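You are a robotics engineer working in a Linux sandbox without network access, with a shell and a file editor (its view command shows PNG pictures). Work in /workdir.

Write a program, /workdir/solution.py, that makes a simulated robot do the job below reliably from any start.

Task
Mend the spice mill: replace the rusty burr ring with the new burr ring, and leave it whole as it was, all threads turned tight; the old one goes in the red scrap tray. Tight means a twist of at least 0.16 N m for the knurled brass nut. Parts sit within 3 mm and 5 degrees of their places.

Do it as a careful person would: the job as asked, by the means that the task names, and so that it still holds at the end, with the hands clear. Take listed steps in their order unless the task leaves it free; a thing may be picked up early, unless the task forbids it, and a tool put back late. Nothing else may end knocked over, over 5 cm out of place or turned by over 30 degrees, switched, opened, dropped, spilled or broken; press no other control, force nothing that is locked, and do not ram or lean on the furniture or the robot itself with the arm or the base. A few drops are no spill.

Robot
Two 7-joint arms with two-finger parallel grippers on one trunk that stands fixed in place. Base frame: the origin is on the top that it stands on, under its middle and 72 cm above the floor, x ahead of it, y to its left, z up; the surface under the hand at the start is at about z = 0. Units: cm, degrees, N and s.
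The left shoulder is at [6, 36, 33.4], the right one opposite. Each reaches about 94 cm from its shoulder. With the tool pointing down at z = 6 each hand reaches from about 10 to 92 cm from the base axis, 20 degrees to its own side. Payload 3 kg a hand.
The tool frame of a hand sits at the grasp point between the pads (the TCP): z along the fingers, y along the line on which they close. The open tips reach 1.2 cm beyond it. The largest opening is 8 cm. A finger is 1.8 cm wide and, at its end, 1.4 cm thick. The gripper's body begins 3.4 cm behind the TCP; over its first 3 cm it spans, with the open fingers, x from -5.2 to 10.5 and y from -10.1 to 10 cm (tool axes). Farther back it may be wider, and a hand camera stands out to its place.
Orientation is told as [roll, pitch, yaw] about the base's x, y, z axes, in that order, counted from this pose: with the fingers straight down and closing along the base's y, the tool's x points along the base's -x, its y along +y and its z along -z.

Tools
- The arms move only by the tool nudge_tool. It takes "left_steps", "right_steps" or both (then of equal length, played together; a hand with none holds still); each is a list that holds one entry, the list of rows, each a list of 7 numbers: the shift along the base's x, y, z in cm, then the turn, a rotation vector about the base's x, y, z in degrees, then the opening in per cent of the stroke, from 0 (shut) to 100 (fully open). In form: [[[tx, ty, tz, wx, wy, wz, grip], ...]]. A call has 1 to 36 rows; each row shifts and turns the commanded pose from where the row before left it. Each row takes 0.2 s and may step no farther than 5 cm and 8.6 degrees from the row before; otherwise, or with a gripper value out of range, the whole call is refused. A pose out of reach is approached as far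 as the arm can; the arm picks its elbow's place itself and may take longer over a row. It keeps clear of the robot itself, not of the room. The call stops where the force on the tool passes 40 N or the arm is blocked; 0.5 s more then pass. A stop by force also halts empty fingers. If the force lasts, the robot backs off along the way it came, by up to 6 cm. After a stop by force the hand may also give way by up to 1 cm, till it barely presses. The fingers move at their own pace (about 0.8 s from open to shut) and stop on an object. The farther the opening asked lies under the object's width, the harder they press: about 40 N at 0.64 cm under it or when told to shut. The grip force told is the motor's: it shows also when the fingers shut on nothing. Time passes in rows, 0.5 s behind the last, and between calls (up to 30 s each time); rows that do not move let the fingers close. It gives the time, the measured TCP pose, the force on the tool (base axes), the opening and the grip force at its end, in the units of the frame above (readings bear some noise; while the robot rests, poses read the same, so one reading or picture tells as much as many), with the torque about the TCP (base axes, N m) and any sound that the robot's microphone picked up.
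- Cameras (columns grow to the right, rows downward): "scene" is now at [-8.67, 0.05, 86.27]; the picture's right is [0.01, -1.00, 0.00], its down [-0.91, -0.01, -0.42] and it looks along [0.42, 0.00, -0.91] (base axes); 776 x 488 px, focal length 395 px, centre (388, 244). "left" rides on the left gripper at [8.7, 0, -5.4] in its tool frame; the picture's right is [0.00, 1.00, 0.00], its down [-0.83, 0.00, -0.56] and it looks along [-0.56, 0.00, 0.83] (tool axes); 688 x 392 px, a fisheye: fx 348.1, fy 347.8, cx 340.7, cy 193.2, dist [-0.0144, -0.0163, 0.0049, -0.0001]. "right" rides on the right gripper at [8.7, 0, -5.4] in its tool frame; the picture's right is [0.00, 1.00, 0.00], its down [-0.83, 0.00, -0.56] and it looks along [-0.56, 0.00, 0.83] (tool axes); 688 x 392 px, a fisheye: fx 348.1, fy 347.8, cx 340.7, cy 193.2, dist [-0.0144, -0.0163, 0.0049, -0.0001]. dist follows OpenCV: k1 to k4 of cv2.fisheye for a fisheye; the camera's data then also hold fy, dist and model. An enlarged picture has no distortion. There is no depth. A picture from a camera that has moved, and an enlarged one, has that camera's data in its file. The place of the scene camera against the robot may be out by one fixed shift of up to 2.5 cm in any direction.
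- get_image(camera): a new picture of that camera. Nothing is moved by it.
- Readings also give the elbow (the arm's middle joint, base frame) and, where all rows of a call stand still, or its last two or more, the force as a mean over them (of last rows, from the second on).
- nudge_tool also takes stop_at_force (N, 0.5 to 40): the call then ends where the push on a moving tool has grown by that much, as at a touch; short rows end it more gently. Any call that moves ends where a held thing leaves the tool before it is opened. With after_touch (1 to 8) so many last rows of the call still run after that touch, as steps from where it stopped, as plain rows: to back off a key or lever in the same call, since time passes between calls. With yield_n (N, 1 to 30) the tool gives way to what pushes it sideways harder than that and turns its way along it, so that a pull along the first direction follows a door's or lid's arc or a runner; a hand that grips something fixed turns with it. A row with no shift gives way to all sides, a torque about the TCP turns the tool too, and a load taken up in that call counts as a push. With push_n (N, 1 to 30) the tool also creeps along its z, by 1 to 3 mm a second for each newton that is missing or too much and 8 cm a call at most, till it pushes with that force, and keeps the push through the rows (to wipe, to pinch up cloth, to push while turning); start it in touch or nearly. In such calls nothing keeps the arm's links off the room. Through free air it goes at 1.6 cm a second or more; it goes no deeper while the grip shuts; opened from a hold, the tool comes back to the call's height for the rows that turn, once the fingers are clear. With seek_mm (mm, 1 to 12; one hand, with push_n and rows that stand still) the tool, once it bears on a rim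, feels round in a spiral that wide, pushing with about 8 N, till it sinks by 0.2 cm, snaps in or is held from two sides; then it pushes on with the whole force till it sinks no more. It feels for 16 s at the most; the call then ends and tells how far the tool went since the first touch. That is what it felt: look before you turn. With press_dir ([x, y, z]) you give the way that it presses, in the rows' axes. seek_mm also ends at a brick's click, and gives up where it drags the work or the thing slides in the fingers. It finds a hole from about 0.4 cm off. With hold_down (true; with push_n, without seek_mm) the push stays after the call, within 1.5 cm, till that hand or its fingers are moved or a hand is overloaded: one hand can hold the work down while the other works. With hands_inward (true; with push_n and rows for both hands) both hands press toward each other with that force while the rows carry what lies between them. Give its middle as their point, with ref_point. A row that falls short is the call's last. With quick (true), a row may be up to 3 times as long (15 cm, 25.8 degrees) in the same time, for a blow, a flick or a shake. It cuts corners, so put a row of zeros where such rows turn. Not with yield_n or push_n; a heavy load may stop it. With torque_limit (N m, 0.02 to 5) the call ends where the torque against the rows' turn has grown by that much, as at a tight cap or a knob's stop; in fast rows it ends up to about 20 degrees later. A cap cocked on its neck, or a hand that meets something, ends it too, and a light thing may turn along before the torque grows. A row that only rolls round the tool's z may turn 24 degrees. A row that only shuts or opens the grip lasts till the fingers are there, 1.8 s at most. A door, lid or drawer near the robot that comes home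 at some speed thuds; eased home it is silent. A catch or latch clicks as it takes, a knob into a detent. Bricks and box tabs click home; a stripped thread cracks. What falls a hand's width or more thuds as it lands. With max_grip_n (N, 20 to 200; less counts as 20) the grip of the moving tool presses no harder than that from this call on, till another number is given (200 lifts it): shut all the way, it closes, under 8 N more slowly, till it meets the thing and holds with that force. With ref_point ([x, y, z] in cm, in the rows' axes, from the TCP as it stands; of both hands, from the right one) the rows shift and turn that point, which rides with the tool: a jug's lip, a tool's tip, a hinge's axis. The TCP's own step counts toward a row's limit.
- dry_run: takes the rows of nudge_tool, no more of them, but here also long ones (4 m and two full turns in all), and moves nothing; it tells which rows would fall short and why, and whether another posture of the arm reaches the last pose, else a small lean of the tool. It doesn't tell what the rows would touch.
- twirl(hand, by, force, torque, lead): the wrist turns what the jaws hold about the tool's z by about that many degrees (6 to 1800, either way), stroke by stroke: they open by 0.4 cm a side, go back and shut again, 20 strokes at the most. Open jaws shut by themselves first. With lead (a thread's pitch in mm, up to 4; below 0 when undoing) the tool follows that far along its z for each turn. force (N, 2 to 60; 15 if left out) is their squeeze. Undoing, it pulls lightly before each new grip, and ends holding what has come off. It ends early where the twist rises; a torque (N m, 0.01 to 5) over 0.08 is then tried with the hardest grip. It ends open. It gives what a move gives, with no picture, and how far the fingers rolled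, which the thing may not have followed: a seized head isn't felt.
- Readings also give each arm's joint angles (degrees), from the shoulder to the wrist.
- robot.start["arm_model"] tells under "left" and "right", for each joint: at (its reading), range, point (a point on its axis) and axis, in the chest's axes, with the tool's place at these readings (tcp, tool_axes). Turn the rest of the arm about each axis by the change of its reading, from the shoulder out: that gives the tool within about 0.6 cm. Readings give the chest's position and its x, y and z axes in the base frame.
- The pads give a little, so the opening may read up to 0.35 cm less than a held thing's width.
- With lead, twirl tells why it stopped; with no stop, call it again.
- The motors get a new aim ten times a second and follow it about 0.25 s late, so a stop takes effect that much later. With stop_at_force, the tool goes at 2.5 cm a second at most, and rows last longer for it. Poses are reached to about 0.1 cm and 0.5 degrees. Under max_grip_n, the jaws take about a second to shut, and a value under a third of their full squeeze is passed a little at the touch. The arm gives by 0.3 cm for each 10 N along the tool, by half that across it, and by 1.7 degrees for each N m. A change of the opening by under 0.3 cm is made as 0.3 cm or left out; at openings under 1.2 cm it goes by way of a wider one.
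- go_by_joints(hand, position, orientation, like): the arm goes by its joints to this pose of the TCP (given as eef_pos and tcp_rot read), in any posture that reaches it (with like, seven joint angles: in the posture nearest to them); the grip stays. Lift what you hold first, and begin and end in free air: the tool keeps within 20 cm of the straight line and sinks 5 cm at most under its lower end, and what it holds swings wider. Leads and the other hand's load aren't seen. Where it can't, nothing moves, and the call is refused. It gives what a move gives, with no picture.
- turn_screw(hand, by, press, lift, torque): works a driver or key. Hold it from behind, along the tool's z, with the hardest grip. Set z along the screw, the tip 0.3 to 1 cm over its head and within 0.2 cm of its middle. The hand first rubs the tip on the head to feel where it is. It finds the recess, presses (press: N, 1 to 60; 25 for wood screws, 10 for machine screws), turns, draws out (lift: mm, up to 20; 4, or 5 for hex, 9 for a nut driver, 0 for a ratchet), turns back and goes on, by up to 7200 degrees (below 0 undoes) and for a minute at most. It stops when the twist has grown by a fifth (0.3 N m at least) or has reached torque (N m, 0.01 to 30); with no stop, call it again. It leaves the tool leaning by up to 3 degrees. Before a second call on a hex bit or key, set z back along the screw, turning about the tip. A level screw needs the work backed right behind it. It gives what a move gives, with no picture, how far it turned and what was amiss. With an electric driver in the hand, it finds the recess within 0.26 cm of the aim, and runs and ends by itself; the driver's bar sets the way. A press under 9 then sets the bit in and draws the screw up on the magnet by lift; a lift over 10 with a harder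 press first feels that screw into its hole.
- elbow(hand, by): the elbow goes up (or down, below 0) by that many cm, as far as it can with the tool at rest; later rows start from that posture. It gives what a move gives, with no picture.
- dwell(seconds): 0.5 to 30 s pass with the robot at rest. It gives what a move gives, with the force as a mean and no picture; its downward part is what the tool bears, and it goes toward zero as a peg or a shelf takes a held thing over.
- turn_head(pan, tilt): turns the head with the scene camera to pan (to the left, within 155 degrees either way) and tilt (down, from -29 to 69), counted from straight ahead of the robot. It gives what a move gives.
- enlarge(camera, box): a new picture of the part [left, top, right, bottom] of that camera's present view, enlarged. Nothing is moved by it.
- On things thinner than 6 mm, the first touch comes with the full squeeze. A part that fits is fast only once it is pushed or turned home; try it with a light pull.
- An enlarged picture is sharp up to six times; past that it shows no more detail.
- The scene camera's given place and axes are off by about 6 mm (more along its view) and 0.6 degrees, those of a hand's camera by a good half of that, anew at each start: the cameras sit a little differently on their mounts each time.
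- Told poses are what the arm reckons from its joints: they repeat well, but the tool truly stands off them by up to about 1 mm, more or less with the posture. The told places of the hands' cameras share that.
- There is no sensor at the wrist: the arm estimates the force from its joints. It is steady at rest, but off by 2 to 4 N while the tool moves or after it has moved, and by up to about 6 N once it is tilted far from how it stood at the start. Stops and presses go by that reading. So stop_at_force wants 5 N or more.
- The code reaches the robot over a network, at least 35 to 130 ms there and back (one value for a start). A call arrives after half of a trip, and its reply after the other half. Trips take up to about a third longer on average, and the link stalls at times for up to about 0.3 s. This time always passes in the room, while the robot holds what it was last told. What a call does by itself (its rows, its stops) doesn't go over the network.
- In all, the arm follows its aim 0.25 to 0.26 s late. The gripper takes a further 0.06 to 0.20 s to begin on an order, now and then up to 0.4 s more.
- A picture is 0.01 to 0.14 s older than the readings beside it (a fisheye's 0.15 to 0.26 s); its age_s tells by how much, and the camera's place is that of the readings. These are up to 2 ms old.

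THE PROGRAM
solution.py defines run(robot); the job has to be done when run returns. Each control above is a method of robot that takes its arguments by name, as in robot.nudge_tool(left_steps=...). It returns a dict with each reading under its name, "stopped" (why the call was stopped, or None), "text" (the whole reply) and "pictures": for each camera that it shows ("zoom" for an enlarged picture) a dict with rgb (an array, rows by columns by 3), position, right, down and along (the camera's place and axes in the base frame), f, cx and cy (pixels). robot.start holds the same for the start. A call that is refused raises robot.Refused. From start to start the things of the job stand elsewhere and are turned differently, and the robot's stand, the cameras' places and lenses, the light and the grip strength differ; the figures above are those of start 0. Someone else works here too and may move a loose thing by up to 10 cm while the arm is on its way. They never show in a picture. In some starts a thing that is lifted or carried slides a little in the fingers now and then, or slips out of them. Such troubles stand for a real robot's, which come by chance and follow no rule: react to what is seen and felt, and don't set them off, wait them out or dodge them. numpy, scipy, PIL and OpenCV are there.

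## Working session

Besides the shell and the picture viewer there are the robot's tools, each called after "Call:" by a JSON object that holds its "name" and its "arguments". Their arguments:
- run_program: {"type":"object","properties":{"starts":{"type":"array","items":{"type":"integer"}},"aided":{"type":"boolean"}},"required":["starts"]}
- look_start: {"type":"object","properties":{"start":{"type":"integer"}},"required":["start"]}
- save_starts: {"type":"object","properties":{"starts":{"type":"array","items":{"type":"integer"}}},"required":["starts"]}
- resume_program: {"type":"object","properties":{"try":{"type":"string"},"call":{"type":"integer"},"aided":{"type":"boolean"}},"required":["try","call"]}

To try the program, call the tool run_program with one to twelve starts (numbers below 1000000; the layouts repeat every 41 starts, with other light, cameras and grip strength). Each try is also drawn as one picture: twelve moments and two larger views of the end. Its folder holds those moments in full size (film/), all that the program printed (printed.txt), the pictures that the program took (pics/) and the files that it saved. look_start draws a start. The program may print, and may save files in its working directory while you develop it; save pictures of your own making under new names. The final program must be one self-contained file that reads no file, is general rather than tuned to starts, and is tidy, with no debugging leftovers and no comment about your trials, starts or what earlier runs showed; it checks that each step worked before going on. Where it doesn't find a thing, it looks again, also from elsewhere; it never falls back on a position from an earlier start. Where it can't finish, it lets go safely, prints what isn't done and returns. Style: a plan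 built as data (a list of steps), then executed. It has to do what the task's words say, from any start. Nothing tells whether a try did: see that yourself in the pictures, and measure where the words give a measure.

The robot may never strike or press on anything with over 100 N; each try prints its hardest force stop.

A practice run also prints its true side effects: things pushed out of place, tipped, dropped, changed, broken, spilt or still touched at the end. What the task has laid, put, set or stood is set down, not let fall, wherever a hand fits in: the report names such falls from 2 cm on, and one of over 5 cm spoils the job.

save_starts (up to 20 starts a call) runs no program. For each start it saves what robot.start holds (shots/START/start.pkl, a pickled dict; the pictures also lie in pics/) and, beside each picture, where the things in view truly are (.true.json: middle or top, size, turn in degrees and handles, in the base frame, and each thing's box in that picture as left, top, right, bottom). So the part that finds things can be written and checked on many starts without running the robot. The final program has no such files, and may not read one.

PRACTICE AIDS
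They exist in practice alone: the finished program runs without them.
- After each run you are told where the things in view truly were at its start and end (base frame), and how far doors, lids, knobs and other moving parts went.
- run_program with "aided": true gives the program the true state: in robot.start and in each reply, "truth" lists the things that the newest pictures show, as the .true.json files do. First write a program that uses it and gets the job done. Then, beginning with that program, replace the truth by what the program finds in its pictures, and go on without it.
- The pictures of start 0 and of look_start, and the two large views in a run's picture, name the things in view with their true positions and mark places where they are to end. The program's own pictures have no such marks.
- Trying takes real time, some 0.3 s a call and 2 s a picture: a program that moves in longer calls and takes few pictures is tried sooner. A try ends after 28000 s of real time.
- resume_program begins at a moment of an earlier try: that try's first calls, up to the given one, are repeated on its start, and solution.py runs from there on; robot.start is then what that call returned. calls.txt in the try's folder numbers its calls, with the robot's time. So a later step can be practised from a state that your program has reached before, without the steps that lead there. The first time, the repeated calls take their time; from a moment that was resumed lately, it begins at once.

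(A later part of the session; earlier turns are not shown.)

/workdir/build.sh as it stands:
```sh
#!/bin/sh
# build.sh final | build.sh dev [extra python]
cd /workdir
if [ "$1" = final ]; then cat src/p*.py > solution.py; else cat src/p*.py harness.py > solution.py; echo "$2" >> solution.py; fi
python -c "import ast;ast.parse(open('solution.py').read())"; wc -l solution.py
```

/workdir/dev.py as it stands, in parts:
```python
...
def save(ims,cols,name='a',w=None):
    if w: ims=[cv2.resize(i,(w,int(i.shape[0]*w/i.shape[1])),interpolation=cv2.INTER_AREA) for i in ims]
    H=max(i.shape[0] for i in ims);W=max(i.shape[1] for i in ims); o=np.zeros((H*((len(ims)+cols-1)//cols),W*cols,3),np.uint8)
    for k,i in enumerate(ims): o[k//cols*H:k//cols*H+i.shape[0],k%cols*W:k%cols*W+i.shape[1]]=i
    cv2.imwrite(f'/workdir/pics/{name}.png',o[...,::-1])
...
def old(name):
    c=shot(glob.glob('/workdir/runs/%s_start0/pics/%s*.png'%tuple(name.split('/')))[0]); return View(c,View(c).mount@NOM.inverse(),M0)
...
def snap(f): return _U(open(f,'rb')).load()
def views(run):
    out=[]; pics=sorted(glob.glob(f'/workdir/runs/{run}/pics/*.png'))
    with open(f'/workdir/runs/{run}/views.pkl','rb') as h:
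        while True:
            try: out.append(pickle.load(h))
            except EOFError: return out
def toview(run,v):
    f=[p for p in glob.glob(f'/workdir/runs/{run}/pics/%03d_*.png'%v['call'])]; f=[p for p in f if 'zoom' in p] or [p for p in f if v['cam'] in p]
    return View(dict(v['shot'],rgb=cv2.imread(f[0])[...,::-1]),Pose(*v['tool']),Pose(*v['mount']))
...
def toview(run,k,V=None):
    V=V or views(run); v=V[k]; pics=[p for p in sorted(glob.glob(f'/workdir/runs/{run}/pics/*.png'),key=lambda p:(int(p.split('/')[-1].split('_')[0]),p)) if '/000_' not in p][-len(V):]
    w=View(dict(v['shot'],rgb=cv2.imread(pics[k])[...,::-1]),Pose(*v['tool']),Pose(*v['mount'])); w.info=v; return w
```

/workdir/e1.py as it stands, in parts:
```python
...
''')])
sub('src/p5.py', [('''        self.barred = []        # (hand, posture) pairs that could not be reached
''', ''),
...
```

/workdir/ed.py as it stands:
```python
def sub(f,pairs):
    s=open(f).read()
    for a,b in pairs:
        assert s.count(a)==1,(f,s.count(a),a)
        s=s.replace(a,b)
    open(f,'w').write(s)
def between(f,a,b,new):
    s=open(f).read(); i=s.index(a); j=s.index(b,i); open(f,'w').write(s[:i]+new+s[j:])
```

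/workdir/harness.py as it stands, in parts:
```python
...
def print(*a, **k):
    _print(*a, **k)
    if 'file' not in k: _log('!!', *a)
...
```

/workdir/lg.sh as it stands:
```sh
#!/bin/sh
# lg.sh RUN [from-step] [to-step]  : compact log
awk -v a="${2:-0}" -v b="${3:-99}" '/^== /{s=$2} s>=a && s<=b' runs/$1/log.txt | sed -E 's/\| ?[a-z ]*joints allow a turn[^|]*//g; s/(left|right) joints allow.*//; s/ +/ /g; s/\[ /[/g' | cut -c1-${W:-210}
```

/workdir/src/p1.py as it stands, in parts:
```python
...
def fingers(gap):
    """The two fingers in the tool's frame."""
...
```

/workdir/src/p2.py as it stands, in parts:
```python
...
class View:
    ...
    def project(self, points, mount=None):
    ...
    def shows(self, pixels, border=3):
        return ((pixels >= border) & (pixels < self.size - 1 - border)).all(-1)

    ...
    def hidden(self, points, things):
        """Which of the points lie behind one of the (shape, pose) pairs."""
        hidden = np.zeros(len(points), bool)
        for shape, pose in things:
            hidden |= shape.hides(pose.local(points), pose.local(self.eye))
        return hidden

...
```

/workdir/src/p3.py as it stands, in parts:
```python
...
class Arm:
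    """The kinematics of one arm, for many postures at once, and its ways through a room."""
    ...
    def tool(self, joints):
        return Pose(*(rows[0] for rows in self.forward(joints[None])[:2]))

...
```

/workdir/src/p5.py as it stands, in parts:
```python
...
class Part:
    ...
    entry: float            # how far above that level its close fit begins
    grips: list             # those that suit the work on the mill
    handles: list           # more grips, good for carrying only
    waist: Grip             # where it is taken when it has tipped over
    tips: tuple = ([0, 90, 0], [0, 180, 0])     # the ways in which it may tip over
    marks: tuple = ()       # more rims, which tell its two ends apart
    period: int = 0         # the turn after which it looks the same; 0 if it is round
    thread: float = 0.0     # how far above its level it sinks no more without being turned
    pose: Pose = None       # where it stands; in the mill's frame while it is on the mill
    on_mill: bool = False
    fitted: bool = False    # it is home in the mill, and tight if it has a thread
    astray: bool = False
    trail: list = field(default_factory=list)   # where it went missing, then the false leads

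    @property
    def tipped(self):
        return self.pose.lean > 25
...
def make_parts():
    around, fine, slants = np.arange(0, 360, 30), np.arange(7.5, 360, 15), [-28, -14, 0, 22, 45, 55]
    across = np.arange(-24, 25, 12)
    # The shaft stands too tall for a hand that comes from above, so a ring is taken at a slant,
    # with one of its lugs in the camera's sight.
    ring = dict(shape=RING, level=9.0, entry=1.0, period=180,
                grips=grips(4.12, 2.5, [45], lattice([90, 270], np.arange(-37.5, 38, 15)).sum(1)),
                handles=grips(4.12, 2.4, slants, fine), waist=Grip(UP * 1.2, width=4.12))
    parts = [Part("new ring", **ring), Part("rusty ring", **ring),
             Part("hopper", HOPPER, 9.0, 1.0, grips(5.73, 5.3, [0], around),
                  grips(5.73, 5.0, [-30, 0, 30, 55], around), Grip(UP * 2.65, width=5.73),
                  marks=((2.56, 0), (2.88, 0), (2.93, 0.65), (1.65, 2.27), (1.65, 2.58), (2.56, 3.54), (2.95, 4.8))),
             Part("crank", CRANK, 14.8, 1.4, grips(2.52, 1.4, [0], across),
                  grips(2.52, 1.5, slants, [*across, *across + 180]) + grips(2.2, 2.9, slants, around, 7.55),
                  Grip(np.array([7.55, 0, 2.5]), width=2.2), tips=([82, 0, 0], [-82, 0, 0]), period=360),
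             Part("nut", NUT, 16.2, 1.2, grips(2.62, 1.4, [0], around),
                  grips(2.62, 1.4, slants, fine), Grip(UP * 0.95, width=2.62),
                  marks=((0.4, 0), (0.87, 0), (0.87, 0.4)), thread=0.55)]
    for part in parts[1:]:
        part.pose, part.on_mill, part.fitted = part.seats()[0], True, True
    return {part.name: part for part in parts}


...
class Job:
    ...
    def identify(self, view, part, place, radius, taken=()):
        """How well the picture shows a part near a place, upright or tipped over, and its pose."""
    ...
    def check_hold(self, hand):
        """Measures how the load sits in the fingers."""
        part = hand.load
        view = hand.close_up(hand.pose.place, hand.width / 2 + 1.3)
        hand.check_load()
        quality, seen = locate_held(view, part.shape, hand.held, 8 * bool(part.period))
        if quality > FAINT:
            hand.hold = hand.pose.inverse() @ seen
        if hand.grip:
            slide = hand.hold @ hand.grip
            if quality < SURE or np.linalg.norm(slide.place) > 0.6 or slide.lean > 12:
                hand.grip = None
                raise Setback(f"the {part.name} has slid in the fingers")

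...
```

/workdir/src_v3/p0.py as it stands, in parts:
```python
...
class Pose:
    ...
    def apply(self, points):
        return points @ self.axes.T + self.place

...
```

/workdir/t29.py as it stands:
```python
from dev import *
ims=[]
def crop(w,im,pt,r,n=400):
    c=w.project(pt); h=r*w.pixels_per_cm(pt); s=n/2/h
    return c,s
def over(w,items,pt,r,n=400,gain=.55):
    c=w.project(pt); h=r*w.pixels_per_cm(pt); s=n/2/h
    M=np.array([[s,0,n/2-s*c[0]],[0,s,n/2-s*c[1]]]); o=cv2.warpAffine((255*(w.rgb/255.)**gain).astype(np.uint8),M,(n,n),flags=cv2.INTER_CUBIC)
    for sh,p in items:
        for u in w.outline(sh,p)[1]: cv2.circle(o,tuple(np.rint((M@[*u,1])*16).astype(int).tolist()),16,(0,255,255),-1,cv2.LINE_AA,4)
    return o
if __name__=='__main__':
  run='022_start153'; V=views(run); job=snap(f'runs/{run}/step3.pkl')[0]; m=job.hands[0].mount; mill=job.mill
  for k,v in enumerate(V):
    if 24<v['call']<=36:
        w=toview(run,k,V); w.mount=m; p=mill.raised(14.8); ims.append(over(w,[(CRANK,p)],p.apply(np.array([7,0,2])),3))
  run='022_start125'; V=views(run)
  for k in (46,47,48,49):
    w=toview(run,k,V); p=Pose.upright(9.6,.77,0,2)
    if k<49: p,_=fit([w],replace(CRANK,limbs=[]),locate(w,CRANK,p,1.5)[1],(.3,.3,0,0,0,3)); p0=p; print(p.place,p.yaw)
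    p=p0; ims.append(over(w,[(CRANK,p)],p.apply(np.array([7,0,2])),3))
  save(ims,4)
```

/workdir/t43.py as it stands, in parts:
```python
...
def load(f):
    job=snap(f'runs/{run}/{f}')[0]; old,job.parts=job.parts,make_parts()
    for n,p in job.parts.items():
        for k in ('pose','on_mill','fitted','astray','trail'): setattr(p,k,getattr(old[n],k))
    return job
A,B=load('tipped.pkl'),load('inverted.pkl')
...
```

```bash
cd /workdir; cat > e2.py <<'EOF'
from ed import *
sub('src/p5.py', [('''    pose: Pose = None       # where''', '''    sag: float = 12.0       # how far it may lean in the fingers and still be put in
    pose: Pose = None       # where'''),
('tips=([82, 0, 0], [-82, 0, 0]), period=360),', 'tips=([82, 0, 0], [-82, 0, 0]), period=360, sag=25),'),
('slide.lean > 12:', 'slide.lean > part.sag:')])
EOF
python e2.py; cat > t49.py <<'EOF'
from t29 import *
run='031_start106'; V=views(run); K={v['call']:k for k,v in enumerate(V)}
job=snap(f'runs/{run}/step10.pkl')[0]; old,job.parts=job.parts,make_parts()
for n,p in job.parts.items():
    for k in ('pose','on_mill','fitted','astray','trail'): setattr(p,k,getattr(old[n],k))
for h in job.hands: h.arm=Arm(job.link.readings,h.name)
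job.link.readings['left_joint angles']=[48,1,8,157,-1,22,57]
w=toview(run,K[316],V); w.blinds=[(fingers(0),w.tool)]
t=time.process_time(); q,p=job.identify(w,job.parts['nut'],np.array([27.88,3.06,0]),15); print(q,p.place,p.lean,time.process_time()-t)
ims=[]
for c in (316,308):
    w=toview(run,K[c] if c in K else K[c+1],V); g=V[K[c]]['gap']
    if c==308: w=toview(run,[k for k,v in enumerate(V) if v['cam']=='left'][0],V); g=8
    o=w.rgb.copy()
    u,v=np.meshgrid(np.linspace(-25,25,400),np.linspace(-25,25,400)); pts=w.tool.apply(np.column_stack([u.ravel(),v.ravel(),np.full(u.size,10.)])); hid=w.hidden(pts,[(fingers(g),w.tool)]); px=w.project(pts[hid]).astype(int)
    for x in px[w.shows(px)][::3]: o[x[1],x[0]]=(255,0,255)
    ims.append(o)
save(ims,2)
EOF
OMP_NUM_THREADS=1 python t49.py
```

```text
0.8188380101938663 [27.884  3.488 -0.098] 0.0 13.594278196
```

View /workdir/pics/a.png

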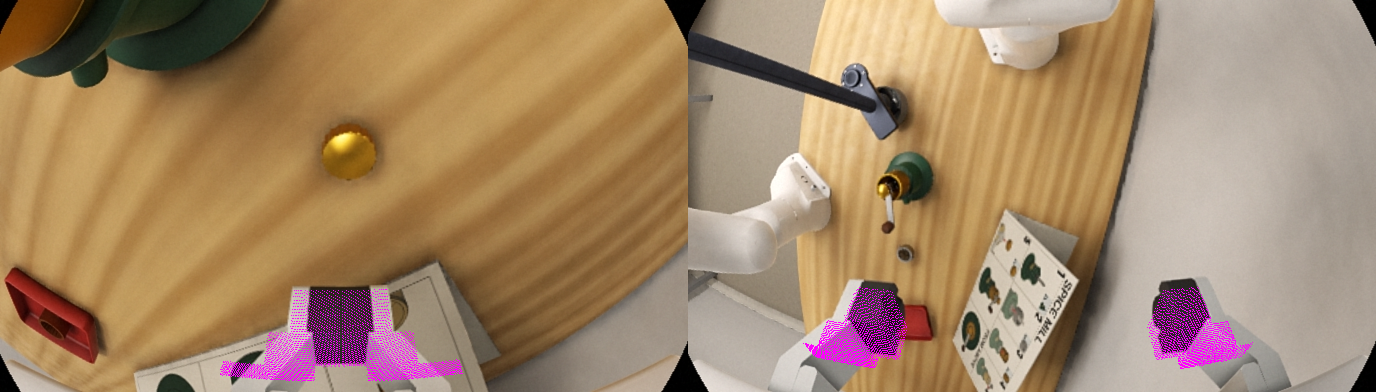

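```bash
cd /workdir; sed -i 's/^    return job$/    for h in job.hands: h.arm=Arm(job.link.readings,h.name)\n    return job/' t43.py; OMP_NUM_THREADS=1 python t43.py; cat mock2.sh; wc -l mock*.py
```

```text
15 left  new ring q 0.66 err 0.44 lean  90/ 90 way   60/60 13s
19 right new ring q 0.68 err 0.66 lean  90/ 90 way   60/60 13s
23 scene new ring q 0.65 err 1.32 lean  90/ 90 way   60/60 14s
16 left  hopper   q 0.68 err 0.60 lean  90/ 90 way   -1/0 13s
20 right hopper   q 0.59 err 0.46 lean  90/ 90 way   -1/0 13s
24 scene hopper   q 0.65 err 1.54 lean  90/ 90 way   -1/0 13s
17 left  crank    q 0.74 err 0.49 lean   0/  0 way    0/0 24s
21 right crank    q 0.75 err 0.70 lean   0/  0 way    0/0 24s
25 scene crank    q 0.75 err 1.24 lean   0/  0 way    0/0 24s
18 left  nut      q 0.60 err 0.44 lean  90/ 90 way  131/-60 12s
22 right nut      q 0.76 err 0.61 lean  90/ 90 way  -60/-60 12s
26 scene nut      q 0.55 err 1.49 lean  90/ 90 way   37/-60 13s
35 left  inv      q 0.68 err 0.54 lean 180/180 way    0/0 13s
39 right inv      q 0.74 err 0.72 lean 180/180 way    0/0 14s
43 scene inv      q 0.71 err 1.26 lean 180/180 way    0/0 13s
 4 left  nut      q 0.83 err 0.20 lean  90/ 90 way  -60/-60 7s
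27 right nut      q 0.64 err 0.10 lean  90/ 90 way  -59/-60 7s
28 right nut      q 0.77 err 0.27 lean  90/ 90 way  -61/-60 6s
 9 left  new ring q 0.71 err 0.06 lean  90/ 90 way   60/60 12s
30 left  new ring q 0.58 err 0.05 lean  90/ 90 way   58/60 12s
14 left  hopper   q 0.78 err 0.06 lean  90/ 90 way   -1/0 12s
34 left  inv      q 0.79 err 0.14 lean 180/180 way    0/0 11s
 0 left  unut     q 0.82 err 0.07 lean   0/  0 way    0/0 6s
 5 left  uring    q 0.85 err 0.03 lean   0/  0 way    0/0 12s
10 left  uhop     q 0.90 err 0.05 lean   0/  0 way    0/0 12s
#!/bin/bash
# mock2.sh layouts...
export OMP_NUM_THREADS=1; A=(); B=(); i=0
for s in "$@"; do if ((i++%2)); then B+=($s); else A+=($s); fi; done
python mock.py ${A[@]} > /tmp/mA.txt 2>&1 & python mock.py ${B[@]} > /tmp/mB.txt 2>&1; wait; cat /tmp/mA.txt /tmp/mB.txt | uniq -c | sed 's/^ *1 //'
54 mock.py
```

```bash
cd /workdir; ./build.sh dev
```

```text
1878 solution.py
```

Call:
{"name": "run_program", "arguments": {"starts": [117,119,120,121,123,124,126,127,128,129,130,131], "aided": true}}

```text
start 117: the program ran to its end; ended at 819 s after 302 calls; force stops 0; side effects: none; picture: runs/034_start117/film.png
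truly, at the start (base frame, cm): green spice mill middle [18.1, -11.1, 8.6], turned -48.0 degrees; new burr ring middle [32.2, -38.8, 1.1], turned 115.0 degrees; brass hopper middle [18.1, -11.1, 11.7], turned -48.0 degrees; steel crank middle [20.6, -13.9, 16.7], turned -48.0 degrees; knurled brass nut middle [18.1, -11.1, 17.1], turned -48.0 degrees; rusty burr ring middle [18.1, -11.1, 10.1], turned -48.0 degrees; scrap top [50.0, -43.6, 0.4], turned -55.0 degrees; leaflet middle [42.8, -1.8, 13.3], turned -51.0 degrees; red scrap tray middle [50.0, -43.6, 1.3], turned -55.0 degrees
truly, at the end (base frame, cm): green spice mill middle [18.1, -11.1, 8.6], turned -48.0 degrees; new burr ring middle [18.0, -11.1, 10.1], turned 132.0 degrees; brass hopper middle [18.0, -11.2, 11.7], turned -48.0 degrees; steel crank middle [20.5, -13.9, 16.7], turned -49.0 degrees; knurled brass nut middle [18.1, -11.1, 17.1], turned -68.0 degrees; rusty burr ring middle [49.4, -43.5, 1.5], turned 110.0 degrees; scrap top [50.0, -43.6, 0.4], turned -55.0 degrees
done 818.7

start 119: the program ran to its end; ended at 1023 s after 334 calls; force stops 0; side effects: none; picture: runs/034_start119/film.png
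truly, at the start (base frame, cm): green spice mill middle [18.2, -15.2, 8.6], turned -71.0 degrees; new burr ring middle [34.4, -39.9, 1.1], turned -67.0 degrees; brass hopper middle [18.2, -15.2, 11.7], turned -71.0 degrees; steel crank middle [19.4, -18.7, 16.7], turned -71.0 degrees; knurled brass nut middle [18.2, -15.2, 17.1], turned -71.0 degrees; rusty burr ring middle [18.2, -15.2, 10.1], turned -71.0 degrees; scrap top [28.9, -64.8, 0.4], turned -93.0 degrees; leaflet middle [53.2, -32.3, 13.3], turned -103.0 degrees; red scrap tray middle [28.9, -64.8, 1.3], turned -93.0 degrees
truly, at the end (base frame, cm): green spice mill middle [18.2, -15.2, 8.6], turned -71.0 degrees; new burr ring middle [18.3, -15.2, 10.1], turned -71.0 degrees; brass hopper middle [18.2, -15.1, 11.7], turned -71.0 degrees; steel crank middle [29.3, 19.8, 1.9], turned 139.0 degrees; knurled brass nut middle [34.0, -5.0, 1.0], turned 27.0 degrees; rusty burr ring middle [29.0, -64.6, 1.5], turned 161.0 degrees; scrap top [29.0, -64.9, 0.4], turned -93.0 degrees
put the new ring in the mill: the new ring has slipped out of the fingers
put the crank back: the crank is not between the fingers
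put the crank back: the crank is not where it was
put the crank back: the crank is not where it was
put the crank back: the crank is not where it was
put the crank back: the crank lies otherwise than it seemed
put the crank back: the crank lies otherwise than it seemed
put the crank back: the crank is not where it was
put the crank back: the crank lies otherwise than it seemed
NOT DONE at put the crank back
Not done: put the crank back; screw the nut on tight; take the hands away

start 120: the program ran to its end; ended at 817 s after 295 calls; force stops 0; side effects: none; picture: runs/034_start120/film.png
truly, at the start (base frame, cm): green spice mill middle [22.0, 14.7, 8.6], turned -112.0 degrees; new burr ring middle [39.1, 19.2, 1.1], turned 113.0 degrees; brass hopper middle [22.0, 14.7, 11.7], turned -112.0 degrees; steel crank middle [20.6, 11.2, 16.7], turned -112.0 degrees; knurled brass nut middle [22.0, 14.7, 17.1], turned -112.0 degrees; rusty burr ring middle [22.0, 14.7, 10.1], turned -112.0 degrees; scrap top [23.3, -14.1, 0.4], turned -129.0 degrees; leaflet middle [59.6, 26.1, 13.3], turned -83.0 degrees
truly, at the end (base frame, cm): green spice mill middle [22.0, 14.7, 8.6], turned -112.0 degrees; new burr ring middle [22.0, 14.7, 10.1], turned -113.0 degrees; brass hopper middle [22.0, 14.7, 11.7], turned -112.0 degrees; steel crank middle [20.6, 11.3, 16.7], turned -113.0 degrees; knurled brass nut middle [22.0, 14.7, 17.1], turned 151.0 degrees; rusty burr ring middle [23.5, -15.0, 1.5], turned 104.0 degrees; scrap top [23.3, -14.1, 0.4], turned -129.0 degrees
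screw the nut on tight: the nut is not between the fingers
done 816.8

start 121: the program ran to its end; ended at 897 s after 343 calls; force stops 0; side effects: none; picture: runs/034_start121/film.png
truly, at the start (base frame, cm): green spice mill middle [21.3, -15.4, 8.6], turned -95.0 degrees; new burr ring middle [44.2, -16.1, 1.1], turned 82.0 degrees; brass hopper middle [21.3, -15.4, 11.7], turned -95.0 degrees; steel crank middle [21.0, -19.1, 16.7], turned -95.0 degrees; knurled brass nut middle [21.3, -15.4, 17.1], turned -95.0 degrees; rusty burr ring middle [21.3, -15.4, 10.1], turned -95.0 degrees; scrap top [52.1, -34.6, 0.4], turned 63.0 degrees; leaflet middle [57.6, 1.1, 13.3], turned -44.0 degrees; red scrap tray middle [52.1, -34.6, 1.3], turned 63.0 degrees
truly, at the end (base frame, cm): green spice mill middle [21.4, -15.4, 8.6], turned -95.0 degrees; new burr ring middle [21.4, -15.4, 10.1], turned -95.0 degrees; brass hopper middle [21.4, -15.3, 11.7], turned -170.0 degrees; steel crank middle [21.0, -19.1, 16.7], turned -96.0 degrees; knurled brass nut middle [21.4, -15.4, 17.1], turned 69.0 degrees; rusty burr ring middle [52.5, -34.9, 1.5], turned 31.0 degrees; scrap top [52.1, -34.6, 0.4], turned 63.0 degrees
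put the hopper back: the hopper is not between the fingers
put the hopper back: the hopper has slid in the fingers
done 896.5

start 123: the program ran to its end; ended at 734 s after 271 calls; force stops 0; side effects: none; picture: runs/034_start123/film.png
truly, at the start (base frame, cm): green spice mill middle [24.0, 16.0, 8.6], turned -154.0 degrees; new burr ring middle [28.0, -19.2, 1.1], turned -64.0 degrees; brass hopper middle [24.0, 16.0, 11.7], turned -154.0 degrees; steel crank middle [20.7, 14.4, 16.7], turned -154.0 degrees; knurled brass nut middle [24.0, 16.0, 17.1], turned -154.0 degrees; rusty burr ring middle [24.0, 16.0, 10.1], turned -154.0 degrees; scrap top [38.1, -31.4, 0.4], turned -90.0 degrees; leaflet middle [61.2, 9.8, 13.3], turned -105.0 degrees; red scrap tray middle [38.1, -31.4, 1.3], turned -90.0 degrees
truly, at the end (base frame, cm): green spice mill middle [24.1, 16.0, 8.6], turned -154.0 degrees; new burr ring middle [24.1, 16.0, 10.1], turned -154.0 degrees; brass hopper middle [24.1, 16.0, 11.7], turned -154.0 degrees; steel crank middle [20.8, 14.3, 16.7], turned -154.0 degrees; knurled brass nut middle [24.1, 16.0, 17.1], turned 10.0 degrees; rusty burr ring middle [37.6, -31.9, 1.5], turned -126.0 degrees; scrap top [38.1, -31.4, 0.4], turned -90.0 degrees
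unscrew the nut: the nut has slid in the fingers
done 734.4

start 124: the program ran to its end; ended at 768 s after 293 calls; force stops 0; side effects: none; picture: runs/034_start124/film.png
truly, at the start (base frame, cm): green spice mill middle [22.5, 14.3, 8.6], turned -151.0 degrees; new burr ring middle [7.3, 6.9, 1.1], turned 94.0 degrees; brass hopper middle [22.5, 14.3, 11.7], turned -151.0 degrees; steel crank middle [19.2, 12.5, 16.7], turned -151.0 degrees; knurled brass nut middle [22.5, 14.3, 17.1], turned -151.0 degrees; scrap top [14.7, -12.7, 0.4], turned 177.0 degrees; leaflet middle [56.0, 22.9, 13.3], turned -89.0 degrees
truly, at the end (base frame, cm): green spice mill middle [22.5, 14.3, 8.6], turned -151.0 degrees; new burr ring middle [22.6, 14.3, 10.1], turned 29.0 degrees; brass hopper middle [22.4, 14.3, 11.7], turned -151.0 degrees; steel crank middle [19.2, 12.5, 16.7], turned -152.0 degrees; knurled brass nut middle [22.5, 14.3, 17.1], turned -166.0 degrees; rusty burr ring middle [14.6, -13.0, 1.5], turned -106.0 degrees; scrap top [14.8, -12.7, 0.4], turned 177.0 degrees
done 768.3

start 126: the program ran to its end; ended at 838 s after 301 calls; force stops 0; side effects: none; picture: runs/034_start126/film.png
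truly, at the start (base frame, cm): green spice mill middle [38.4, -19.2, 8.6], turned -99.0 degrees; new burr ring middle [30.1, -8.3, 1.1], turned 53.0 degrees; brass hopper middle [38.4, -19.2, 11.7], turned -99.0 degrees; steel crank middle [37.8, -22.9, 16.7], turned -99.0 degrees; knurled brass nut middle [38.4, -19.2, 17.1], turned -99.0 degrees; rusty burr ring middle [38.4, -19.2, 10.1], turned -99.0 degrees; scrap top [57.1, -42.8, 0.4], turned -48.0 degrees; leaflet middle [49.7, 6.0, 13.3], turned -29.0 degrees
truly, at the end (base frame, cm): green spice mill middle [38.4, -19.2, 8.6], turned -98.0 degrees; new burr ring middle [38.3, -19.2, 10.1], turned 81.0 degrees; brass hopper middle [38.4, -19.3, 11.7], turned -97.0 degrees; steel crank middle [37.8, -22.9, 16.7], turned -99.0 degrees; knurled brass nut middle [38.4, -19.2, 17.1], turned 33.0 degrees; rusty burr ring middle [56.6, -43.0, 1.5], turned -128.0 degrees; scrap top [57.1, -42.8, 0.4], turned -48.0 degrees
done 838.4

start 127: the program ran to its end; ended at 842 s after 302 calls; force stops 0; side effects: none; picture: runs/034_start127/film.png
truly, at the start (base frame, cm): green spice mill middle [29.0, -22.2, 8.6], turned -24.0 degrees; new burr ring middle [50.1, -32.5, 1.1], turned -77.0 degrees; brass hopper middle [29.0, -22.2, 11.7], turned -24.0 degrees; steel crank middle [32.5, -23.7, 16.7], turned -24.0 degrees; knurled brass nut middle [29.0, -22.2, 17.1], turned -24.0 degrees; rusty burr ring middle [29.0, -22.2, 10.1], turned -24.0 degrees; scrap top [48.5, -48.8, 0.4], turned -50.0 degrees; leaflet middle [56.2, -1.8, 13.3], turned -52.0 degrees; red scrap tray middle [48.5, -48.8, 1.3], turned -50.0 degrees
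truly, at the end (base frame, cm): green spice mill middle [29.0, -22.2, 8.6], turned -24.0 degrees; new burr ring middle [29.0, -22.2, 10.1], turned 157.0 degrees; brass hopper middle [29.0, -22.2, 11.7], turned -23.0 degrees; steel crank middle [32.4, -23.7, 16.7], turned -25.0 degrees; knurled brass nut middle [29.0, -22.2, 17.1], turned 102.0 degrees; rusty burr ring middle [48.5, -49.0, 1.5], turned -156.0 degrees; scrap top [48.5, -48.8, 0.4], turned -50.0 degrees
done 842.1

start 128: the program ran to its end; ended at 763 s after 295 calls; force stops 0; side effects: none; picture: runs/034_start128/film.png
truly, at the start (base frame, cm): green spice mill middle [22.3, 17.9, 8.6], turned -120.0 degrees; new burr ring middle [1.1, 9.4, 1.1], turned 26.0 degrees; brass hopper middle [22.3, 17.9, 11.7], turned -120.0 degrees; steel crank middle [20.4, 14.7, 16.7], turned -120.0 degrees; knurled brass nut middle [22.3, 17.9, 17.1], turned -120.0 degrees; rusty burr ring middle [22.3, 17.9, 10.1], turned -120.0 degrees; scrap top [21.0, -12.1, 0.4], turned 101.0 degrees; leaflet middle [56.7, 20.9, 13.3], turned -78.0 degrees
truly, at the end (base frame, cm): green spice mill middle [22.3, 17.9, 8.6], turned -120.0 degrees; new burr ring middle [22.3, 17.9, 10.1], turned -121.0 degrees; brass hopper middle [22.3, 17.9, 11.7], turned -121.0 degrees; steel crank middle [20.4, 14.7, 16.7], turned -121.0 degrees; knurled brass nut middle [22.3, 17.9, 17.1], turned 164.0 degrees; rusty burr ring middle [21.0, -12.5, 1.5], turned -86.0 degrees; scrap top [21.0, -12.1, 0.4], turned 101.0 degrees
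put the new ring in the mill: the right hand cannot get at the new ring
done 762.7

start 129: the program ran to its end; ended at 827 s after 280 calls; force stops 0; side effects: none; picture: runs/034_start129/film.png
truly, at the start (base frame, cm): green spice mill middle [26.6, -8.2, 8.6], turned 42.0 degrees; new burr ring middle [34.6, -31.7, 1.1], turned -10.0 degrees; brass hopper middle [26.6, -8.2, 11.7], turned 42.0 degrees; steel crank middle [29.4, -5.8, 16.7], turned 42.0 degrees; knurled brass nut middle [26.6, -8.2, 17.1], turned 42.0 degrees; rusty burr ring middle [26.6, -8.2, 10.1], turned 42.0 degrees; scrap top [52.9, -31.7, 0.4], turned 37.0 degrees; leaflet middle [53.0, 0.4, 13.3], turned -53.0 degrees; red scrap tray middle [52.9, -31.7, 1.3], turned 37.0 degrees
truly, at the end (base frame, cm): green spice mill middle [26.7, -8.2, 8.6], turned 41.0 degrees; new burr ring middle [26.7, -8.3, 10.1], turned -139.0 degrees; brass hopper middle [26.6, -8.3, 11.7], turned -22.0 degrees; steel crank middle [29.5, -5.8, 16.7], turned 40.0 degrees; knurled brass nut middle [26.7, -8.2, 17.1], turned 5.0 degrees; rusty burr ring middle [53.3, -31.6, 1.5], turned -116.0 degrees; scrap top [52.8, -31.7, 0.4], turned 37.0 degrees
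put the hopper back: the hopper has slipped out of the fingers
done 826.9

start 130: the program ran to its end; ended at 798 s after 318 calls; force stops 0; side effects: none; picture: runs/034_start130/film.png
truly, at the start (base frame, cm): green spice mill middle [31.1, -8.9, 8.6], turned -106.0 degrees; new burr ring middle [16.9, -20.4, 1.1], turned 38.0 degrees; brass hopper middle [31.1, -8.9, 11.7], turned -106.0 degrees; steel crank middle [30.1, -12.4, 16.7], turned -106.0 degrees; knurled brass nut middle [31.1, -8.9, 17.1], turned -106.0 degrees; rusty burr ring middle [31.1, -8.9, 10.1], turned -106.0 degrees; scrap top [44.9, -40.1, 0.4], turned -79.0 degrees; leaflet middle [54.6, 0.1, 13.3], turned -35.0 degrees; red scrap tray middle [44.9, -40.1, 1.3], turned -79.0 degrees
truly, at the end (base frame, cm): green spice mill middle [31.1, -8.9, 8.6], turned -106.0 degrees; new burr ring middle [31.1, -8.9, 10.1], turned -107.0 degrees; brass hopper middle [31.2, -8.9, 11.7], turned -106.0 degrees; steel crank middle [30.1, -12.4, 16.7], turned -107.0 degrees; knurled brass nut middle [31.1, -8.9, 17.1], turned 37.0 degrees; rusty burr ring middle [44.9, -40.1, 1.5], turned -151.0 degrees; scrap top [44.9, -40.1, 0.4], turned -79.0 degrees
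done 798.1

start 131: the program ran to its end; ended at 848 s after 293 calls; force stops 0; side effects: none; picture: runs/034_start131/film.png
truly, at the start (base frame, cm): green spice mill middle [28.4, -14.3, 8.6], turned -102.0 degrees; new burr ring middle [17.6, -28.4, 1.1], turned 127.0 degrees; brass hopper middle [28.4, -14.3, 11.7], turned -102.0 degrees; steel crank middle [27.7, -17.9, 16.7], turned -102.0 degrees; knurled brass nut middle [28.4, -14.3, 17.1], turned -102.0 degrees; rusty burr ring middle [28.4, -14.3, 10.1], turned -102.0 degrees; scrap top [34.4, -42.9, 0.4], turned 69.0 degrees; red scrap tray middle [34.4, -42.9, 1.3], turned 69.0 degrees; leaflet middle [57.7, -22.8, 13.3], turned -86.0 degrees
truly, at the end (base frame, cm): green spice mill middle [28.4, -14.2, 8.6], turned -102.0 degrees; new burr ring middle [28.4, -14.3, 10.1], turned -103.0 degrees; brass hopper middle [28.4, -14.2, 11.7], turned -106.0 degrees; steel crank middle [27.6, -17.8, 16.7], turned -103.0 degrees; knurled brass nut middle [28.4, -14.2, 17.1], turned -134.0 degrees; rusty burr ring middle [34.5, -43.5, 1.5], turned -147.0 degrees; scrap top [34.4, -43.0, 0.4], turned 69.0 degrees
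unscrew the nut: the nut has slid in the fingers
put the new ring in the mill: the left hand cannot get at the new ring
put the new ring in the mill: the new ring has slipped out of the fingers
done 848.0
```

```bash
cd /workdir; W=200 ./lg.sh 034_start119 9 9 | grep -v 'get_image\|dwell\|evidence\|fit (' | head -150
```

```text
== 9 put the crank back calls 273
 truth green spi [18.2, -15.2, 8.6] -71.0; new burr [18.3, -15.2, 10.1] -71.0; brass hop [18.2, -15.1, 11.7] -71.0; steel cra [33.9, 11.9, 1.9] 150.0; knurled b [34.0, -5.0, 1.0] 27.0; rusty bur [29.0
> bring left crank 
> pick left crank 
 #274 t626 nudge l [18.25, -15.17, 24.35] [-0.1, -0.3, -71.3] F [1.6, -0.9, -0.9] gap 4.38 
 #275 t631 go_by l [37.11, 10.01, 11.39] [0.1, -0.2, 174.2] F [2.0, -0.7, 0.5] gap 4.38 q [48 3 -8 155 1 22 -147] d11 
 #277 enlarge left
 locate (37.09 9.98 0.00|150.0^0.0) r3 -> (37.11 9.98 -0.11|150.0^0.0) q 0.70
 #278 t638 cpu1.5 nudge l {'stop_at_force': 7.0} [37.13, 10.01, 2.26] [-0.1, 0.2, 173.9] F [2.2, 0.3, 2.6] gap 4.38 
 #280 enlarge left
 match 0.02
!! put the crank back: the crank is not between the fingers
 #281 t641 nudge l [37.04, 9.98, 11.42] [-0.1, 0.2, 173.9] F [2.1, 0.5, -0.3] gap 4.38 
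> recover crank
> hunt crank (37.11 9.98 0.00|150.0^0.0) 
> identify crank 
 locate (37.11 9.98 0.00|-0.0^0.0) r15 -> (32.00 17.46 -0.21|140.0^0.0) q 0.80
 locate_tipped lean 82 r15 -> (32.76 16.68 1.38|161.9^84.9) q 0.33
 locate_tipped lean 82 r15 -> (30.22 20.21 1.17|146.1^78.7) q 0.48
 -> (32.00 17.46 -0.21|140.0^0.0) lean 0 way 0 q 0.80
> bring left crank 
> pick right crank 
 #284 t673 cpu32.9 nudge r [18.43, -15.4, 72.22] [0.1, 22.2, 58.8] F [-0.3, -1.4, -2.4] gap 4.42 
 #285 t676 go_by l [33.41, 12.98, 51.58] [0.0, 0.3, 173.9] F [1.4, 0.4, -0.5] gap 4.38 q [41 -35 0 125 0 90 -146] d1 
 #286 t680 go_by l [11.87, 12.6, 72.22] [-0.1, 21.9, -76.1] F [2.8, 0.7, -0.4] gap 4.38 q [77 -20 0 75 0 147 0] d1 
 #287 t685 cpu2.5 go_by r [16.54, -21.97, 80.54] [-6.9, 25.4, 3.8] F [-1.8, -0.5, -0.9] gap 4.42 q [30 -10 1 45 30 169 54] d2 
 #288 t687 go_by r [33.91, 8.31, 55.36] [3.6, 40.1, 16.8] F [-1.8, -2.5, 0.2] gap 4.42 q [43 19 4 61 28 130 44] d2 
 #289 t689 go_by r [26.21, 22.34, 12.91] [-0.1, 45.2, 19.8] F [-3.4, -1.7, 0.3] gap 4.42 q [58 48 5 78 25 90 34] d3 
 #291 enlarge right
> identify crank 
 locate (29.18 19.83 0.00|-0.0^0.0) r7.34017321816437 -> (26.71 22.47 -0.31|-43.8^0.0) q 0.45
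 locate_tipped lean 82 r7 -> (26.88 22.54 1.18|-49.8^77.6) q 0.16
 locate_tipped lean 82 r7 -> (26.55 23.10 1.41|-174.8^87.9) q 0.16
 -> (26.71 22.47 -0.31|-43.8^0.0) lean 0 way 0 q 0.45
 #292 t718 cpu27.8 go_by r [32.19, 17.24, 12.89] [0.2, 45.1, 16.2] F [-2.1, -2.2, -0.8] gap 4.42 q [53 44 3 85 25 89 30] d1 
 #294 enlarge right
 locate (26.71 22.47 0.00|-43.8^0.0) r3 -> (26.21 22.90 -0.19|-44.0^0.0) q 0.41
!! put the crank back: the crank is not where it was
> recover crank
> hunt crank (26.71 22.47 0.00|-43.8^0.0) 
> identify crank 
 locate (26.71 22.47 0.00|-0.0^0.0) r15 -> (32.23 17.43 -0.11|140.1^0.0) q 0.80
 locate_tipped lean 82 r15 -> (34.39 22.42 1.37|-100.8^85.4) q 0.57
 locate_tipped lean 82 r15 -> (25.79 22.22 1.49|-86.0^86.4) q 0.47
 -> (32.23 17.43 -0.11|140.1^0.0) lean 0 way 0 q 0.80
> bring left crank 
> pick right crank 
 #297 t754 cpu32.3 nudge r [32.18, 17.24, 12.87] [0.0, 45.0, 16.2] F [-2.1, -2.1, -0.6] gap 4.42 
 #298 t757 cpu2.3 go_by r [26.48, 22.3, 12.91] [-0.2, 45.0, 20.1] F [-0.9, -4.1, -0.4] gap 4.42 q [59 48 4 78 25 90 34] d2 
 #300 enlarge right
> identify crank 
 locate (29.41 19.79 0.00|-0.0^0.0) r7.34017321816437 -> (26.71 22.50 -0.36|-42.8^0.0) q 0.46
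 locate_tipped lean 82 r7 -> (27.27 22.25 1.24|-48.1^80.0) q 0.18
 locate_tipped lean 82 r7 -> (31.39 17.79 1.49|-46.9^89.2) q 0.47
 -> (26.71 22.50 -0.36|-42.8^0.0) lean 0 way 0 q 0.46
 #301 t785 cpu26.4 go_by r [32.28, 17.38, 12.86] [0.1, 45.1, 17.0] F [-3.1, -3.4, -0.1] gap 4.42 q [53 45 2 83 25 90 30] d0 
 #303 enlarge right
 locate (26.71 22.50 0.00|-42.8^0.0) r3 -> (26.20 22.87 -0.14|-42.7^0.0) q 0.40
!! put the crank back: the crank is not where it was
> recover crank
> hunt crank (26.71 22.50 0.00|-42.8^0.0) 
> identify crank 
 locate (26.71 22.50 0.00|-0.0^0.0) r15 -> (32.21 17.42 -0.11|140.0^0.0) q 0.80
 locate_tipped lean 82 r15 -> (34.37 22.58 1.38|-102.4^85.2) q 0.59
 locate_tipped lean 82 r15 -> (32.46 17.22 1.41|126.2^87.9) q 0.42
 -> (32.21 17.42 -0.11|140.0^0.0) lean 0 way 0 q 0.80
> bring left crank 
> pick right crank 
 #306 t820 cpu32.9 nudge r [32.26, 17.39, 12.89] [-0.1, 45.1, 17.0] F [-3.7, -2.7, -0.6] gap 4.42 
 #307 t824 cpu2.3 go_by r [26.51, 22.22, 12.92] [-0.1, 45.1, 19.7] F [-2.4, -4.1, -1.6] gap 4.42 q [58 48 5 78 25 90 34] d2 
 #309 enlarge right
> identify crank 
 locate (29.39 19.79 0.00|-0.0^0.0) r7.34017321816437 -> (26.71 22.46 -0.38|-42.6^0.0) q 0.47
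 locate_tipped lean 82 r7 -> (27.27 22.22 1.24|-49.4^79.9) q 0.18
 locate_tipped lean 82 r7 -> (32.65 16.31 1.09|179.9^74.8) q 0.16
 -> (26.71 22.46 -0.38|-42.6^0.0) lean 0 way 0 q 0.47
 #310 t854 cpu26.7 go_by r [32.29, 17.38, 12.94] [-0.1, 45.1, 17.6] F [-2.0, -1.6, -1.1] gap 4.42 q [53 45 3 83 24 90 30] d1 
 #312 enlarge right
 locate (26.71 22.46 0.00|-42.6^0.0) r3 -> (26.19 22.89 -0.21|-43.2^0.0) q 0.41
!! put the crank back: the crank is not where it was
> recover crank
> hunt crank (26.71 22.46 0.00|-42.6^0.0) 
> identify crank 
 locate (26.71 22.46 0.00|-0.0^0.0) r15 -> (32.21 17.43 -0.17|140.1^0.0) q 0.79
 locate_tipped lean 82 r15 -> (34.36 22.60 1.33|-114.9^84.7) q 0.59
 locate_tipped lean 82 r15 -> (32.21 17.40 1.27|120.8^83.1) q 0.41
 -> (32.21 17.43 -0.17|140.1^0.0) lean 0 way 0 q 0.79
> bring left crank 
> pick right crank 
 #315 t889 cpu33.0 nudge r [32.28, 17.38, 12.93] [-0.1, 45.1, 17.6] F [-1.8, -1.4, -1.4] gap 4.42 
 #316 t892 cpu2.4 go_by r [26.4, 22.26, 12.97] [-0.3, 45.1, 19.9] F [-1.5, -4.0, -0.9] gap 4.42 q [57 48 6 78 24 90 35] d3 
 #318 enlarge right
> identify crank 
 locate (29.39 19.79 0.00|-0.0^0.0) r7.34017321816437 -> (26.71 22.48 -0.37|-42.7^0.0) q 0.46
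 locate_tipped lean 82 r7 -> (27.23 23.01 1.56|104.7^87.4) q 0.40
 locate_tipped lean 82 r7 -> (29.31 18.95 1.33|-36.8^85.2) q 0.69
 -> (29.31 18.95 1.33|-36.8^85.2) lean 85 way 50 q 0.69
!! put the crank back: the crank lies otherwise than it seemed
> bring left crank 
> pick right crank 
 #319 t919 cpu24.2 nudge r [26.42, 22.24, 12.97] [-0.1, 45.2, 20.0] F [-1.3, -3.9, -0.5] gap 4.12 
 #320 t921 go_by r [36.85, 16.17, 11.78] [0.0, 44.8, 49.4] F [-1.8, -3.6, -1.7] gap 4.12 q [55 57 4 61 3 106 8] d1 
 #322 enlarge right
> identify crank 
 locate (33.35 18.01 0.00|-0.0^0.0) r7.34017321816437 -> (32.20 17.51 -0.10|140.1^0.0) q 0.70
 locate_tipped lean 82 r7 -> (36.49 21.79 1.23|-113.2^82.0) q 0.34
 locate_tipped lean 82 r7 -> (29.81 18.63 1.26|-47.4^80.9) q 0.27
 -> (32.20 17.51 -0.10|140.1^0.0) lean 0 way 0 q 0.70
!! put the crank back: the crank lies otherwise than it seemed
> bring left crank 
> pick right crank 
 #323 t953 cpu29.8 nudge r [36.83, 16.18, 11.8] [-0.2, 44.8, 49.3] F [-1.7, -3.5, -1.6] gap 4.42 
 #324 t957 cpu2.4 go_by r [26.4, 22.36, 12.98] [0.1, 44.9, 20.0] F [-0.9, -3.8, -0.5] gap 4.42 q [58 48 5 78 25 90 34] d2 
 #326 enlarge right
 locate (32.20 17.51 0.00|140.1^0.0) r3 -> None q 0.00
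!! put the crank back: the crank is not where it was
> recover crank
> hunt crank (32.20 17.51 0.00|140.1^0.0) 
> identify crank 
 locate (32.20 17.51 0.00|-0.0^0.0) r15 -> None q 0.00
 locate_tipped lean 82 r15 -> (32.80 17.47 1.33|-174.4^81.6) q 0.50
 locate_tipped lean 82 r15 -> (33.31 32.01 1.72|8.3^78.1) q 0.60
 -> (32.80 17.47 1.33|-174.4^81.6) lean 82 way 71 q 0.50
> bring left crank 
> pick right crank 
 #329 t983 cpu22.6 nudge r [26.41, 22.36, 12.98] [0.1, 45.0, 20.0] F [-1.0, -3.8, -0.6] gap 4.12 
 #330 t989 go_by r [26.47, 22.34, 12.59] [0.0, -27.7, -108.7] F [0.4, -0.7, -2.6] gap 4.12 q [40 53 44 81 -30 88 -163] d1 
 #332 enlarge right
> identify crank 
 locate (29.92 20.41 0.00|-0.0^0.0) r7.34017321816437 -> (31.92 17.35 0.07|139.1^0.0) q 0.72
 locate_tipped lean 82 r7 -> (31.98 17.09 1.10|10.5^76.9) q 0.32
 locate_tipped lean 82 r7 -> (31.98 17.08 1.09|-165.5^76.9) q 0.32
 -> (31.92 17.35 0.07|139.1^0.0) lean 0 way 0 q 0.72
!! put the crank back: the crank lies otherwise than it seemed
!! NOT DONE at put the crank back
 #333 t1020 cpu25.8 go_by r [55.12, -42.42, 70.55] [-6.1, 11.2, 57.8] F [0.6, -3.3, -2.1] gap 4.12 q [8 7 -11 52 -13 120 -68] d3 
 #334 t1023 go_by r [18.49, -15.46, 72.2] [-0.1, 21.9, 59.0] F [1.2, -1.4, -1.5] gap 4.12 q [58 -20 1 75 0 147 -1] d1 
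!! Not done: put the crank back; screw the nut on tight; take the hands away
```

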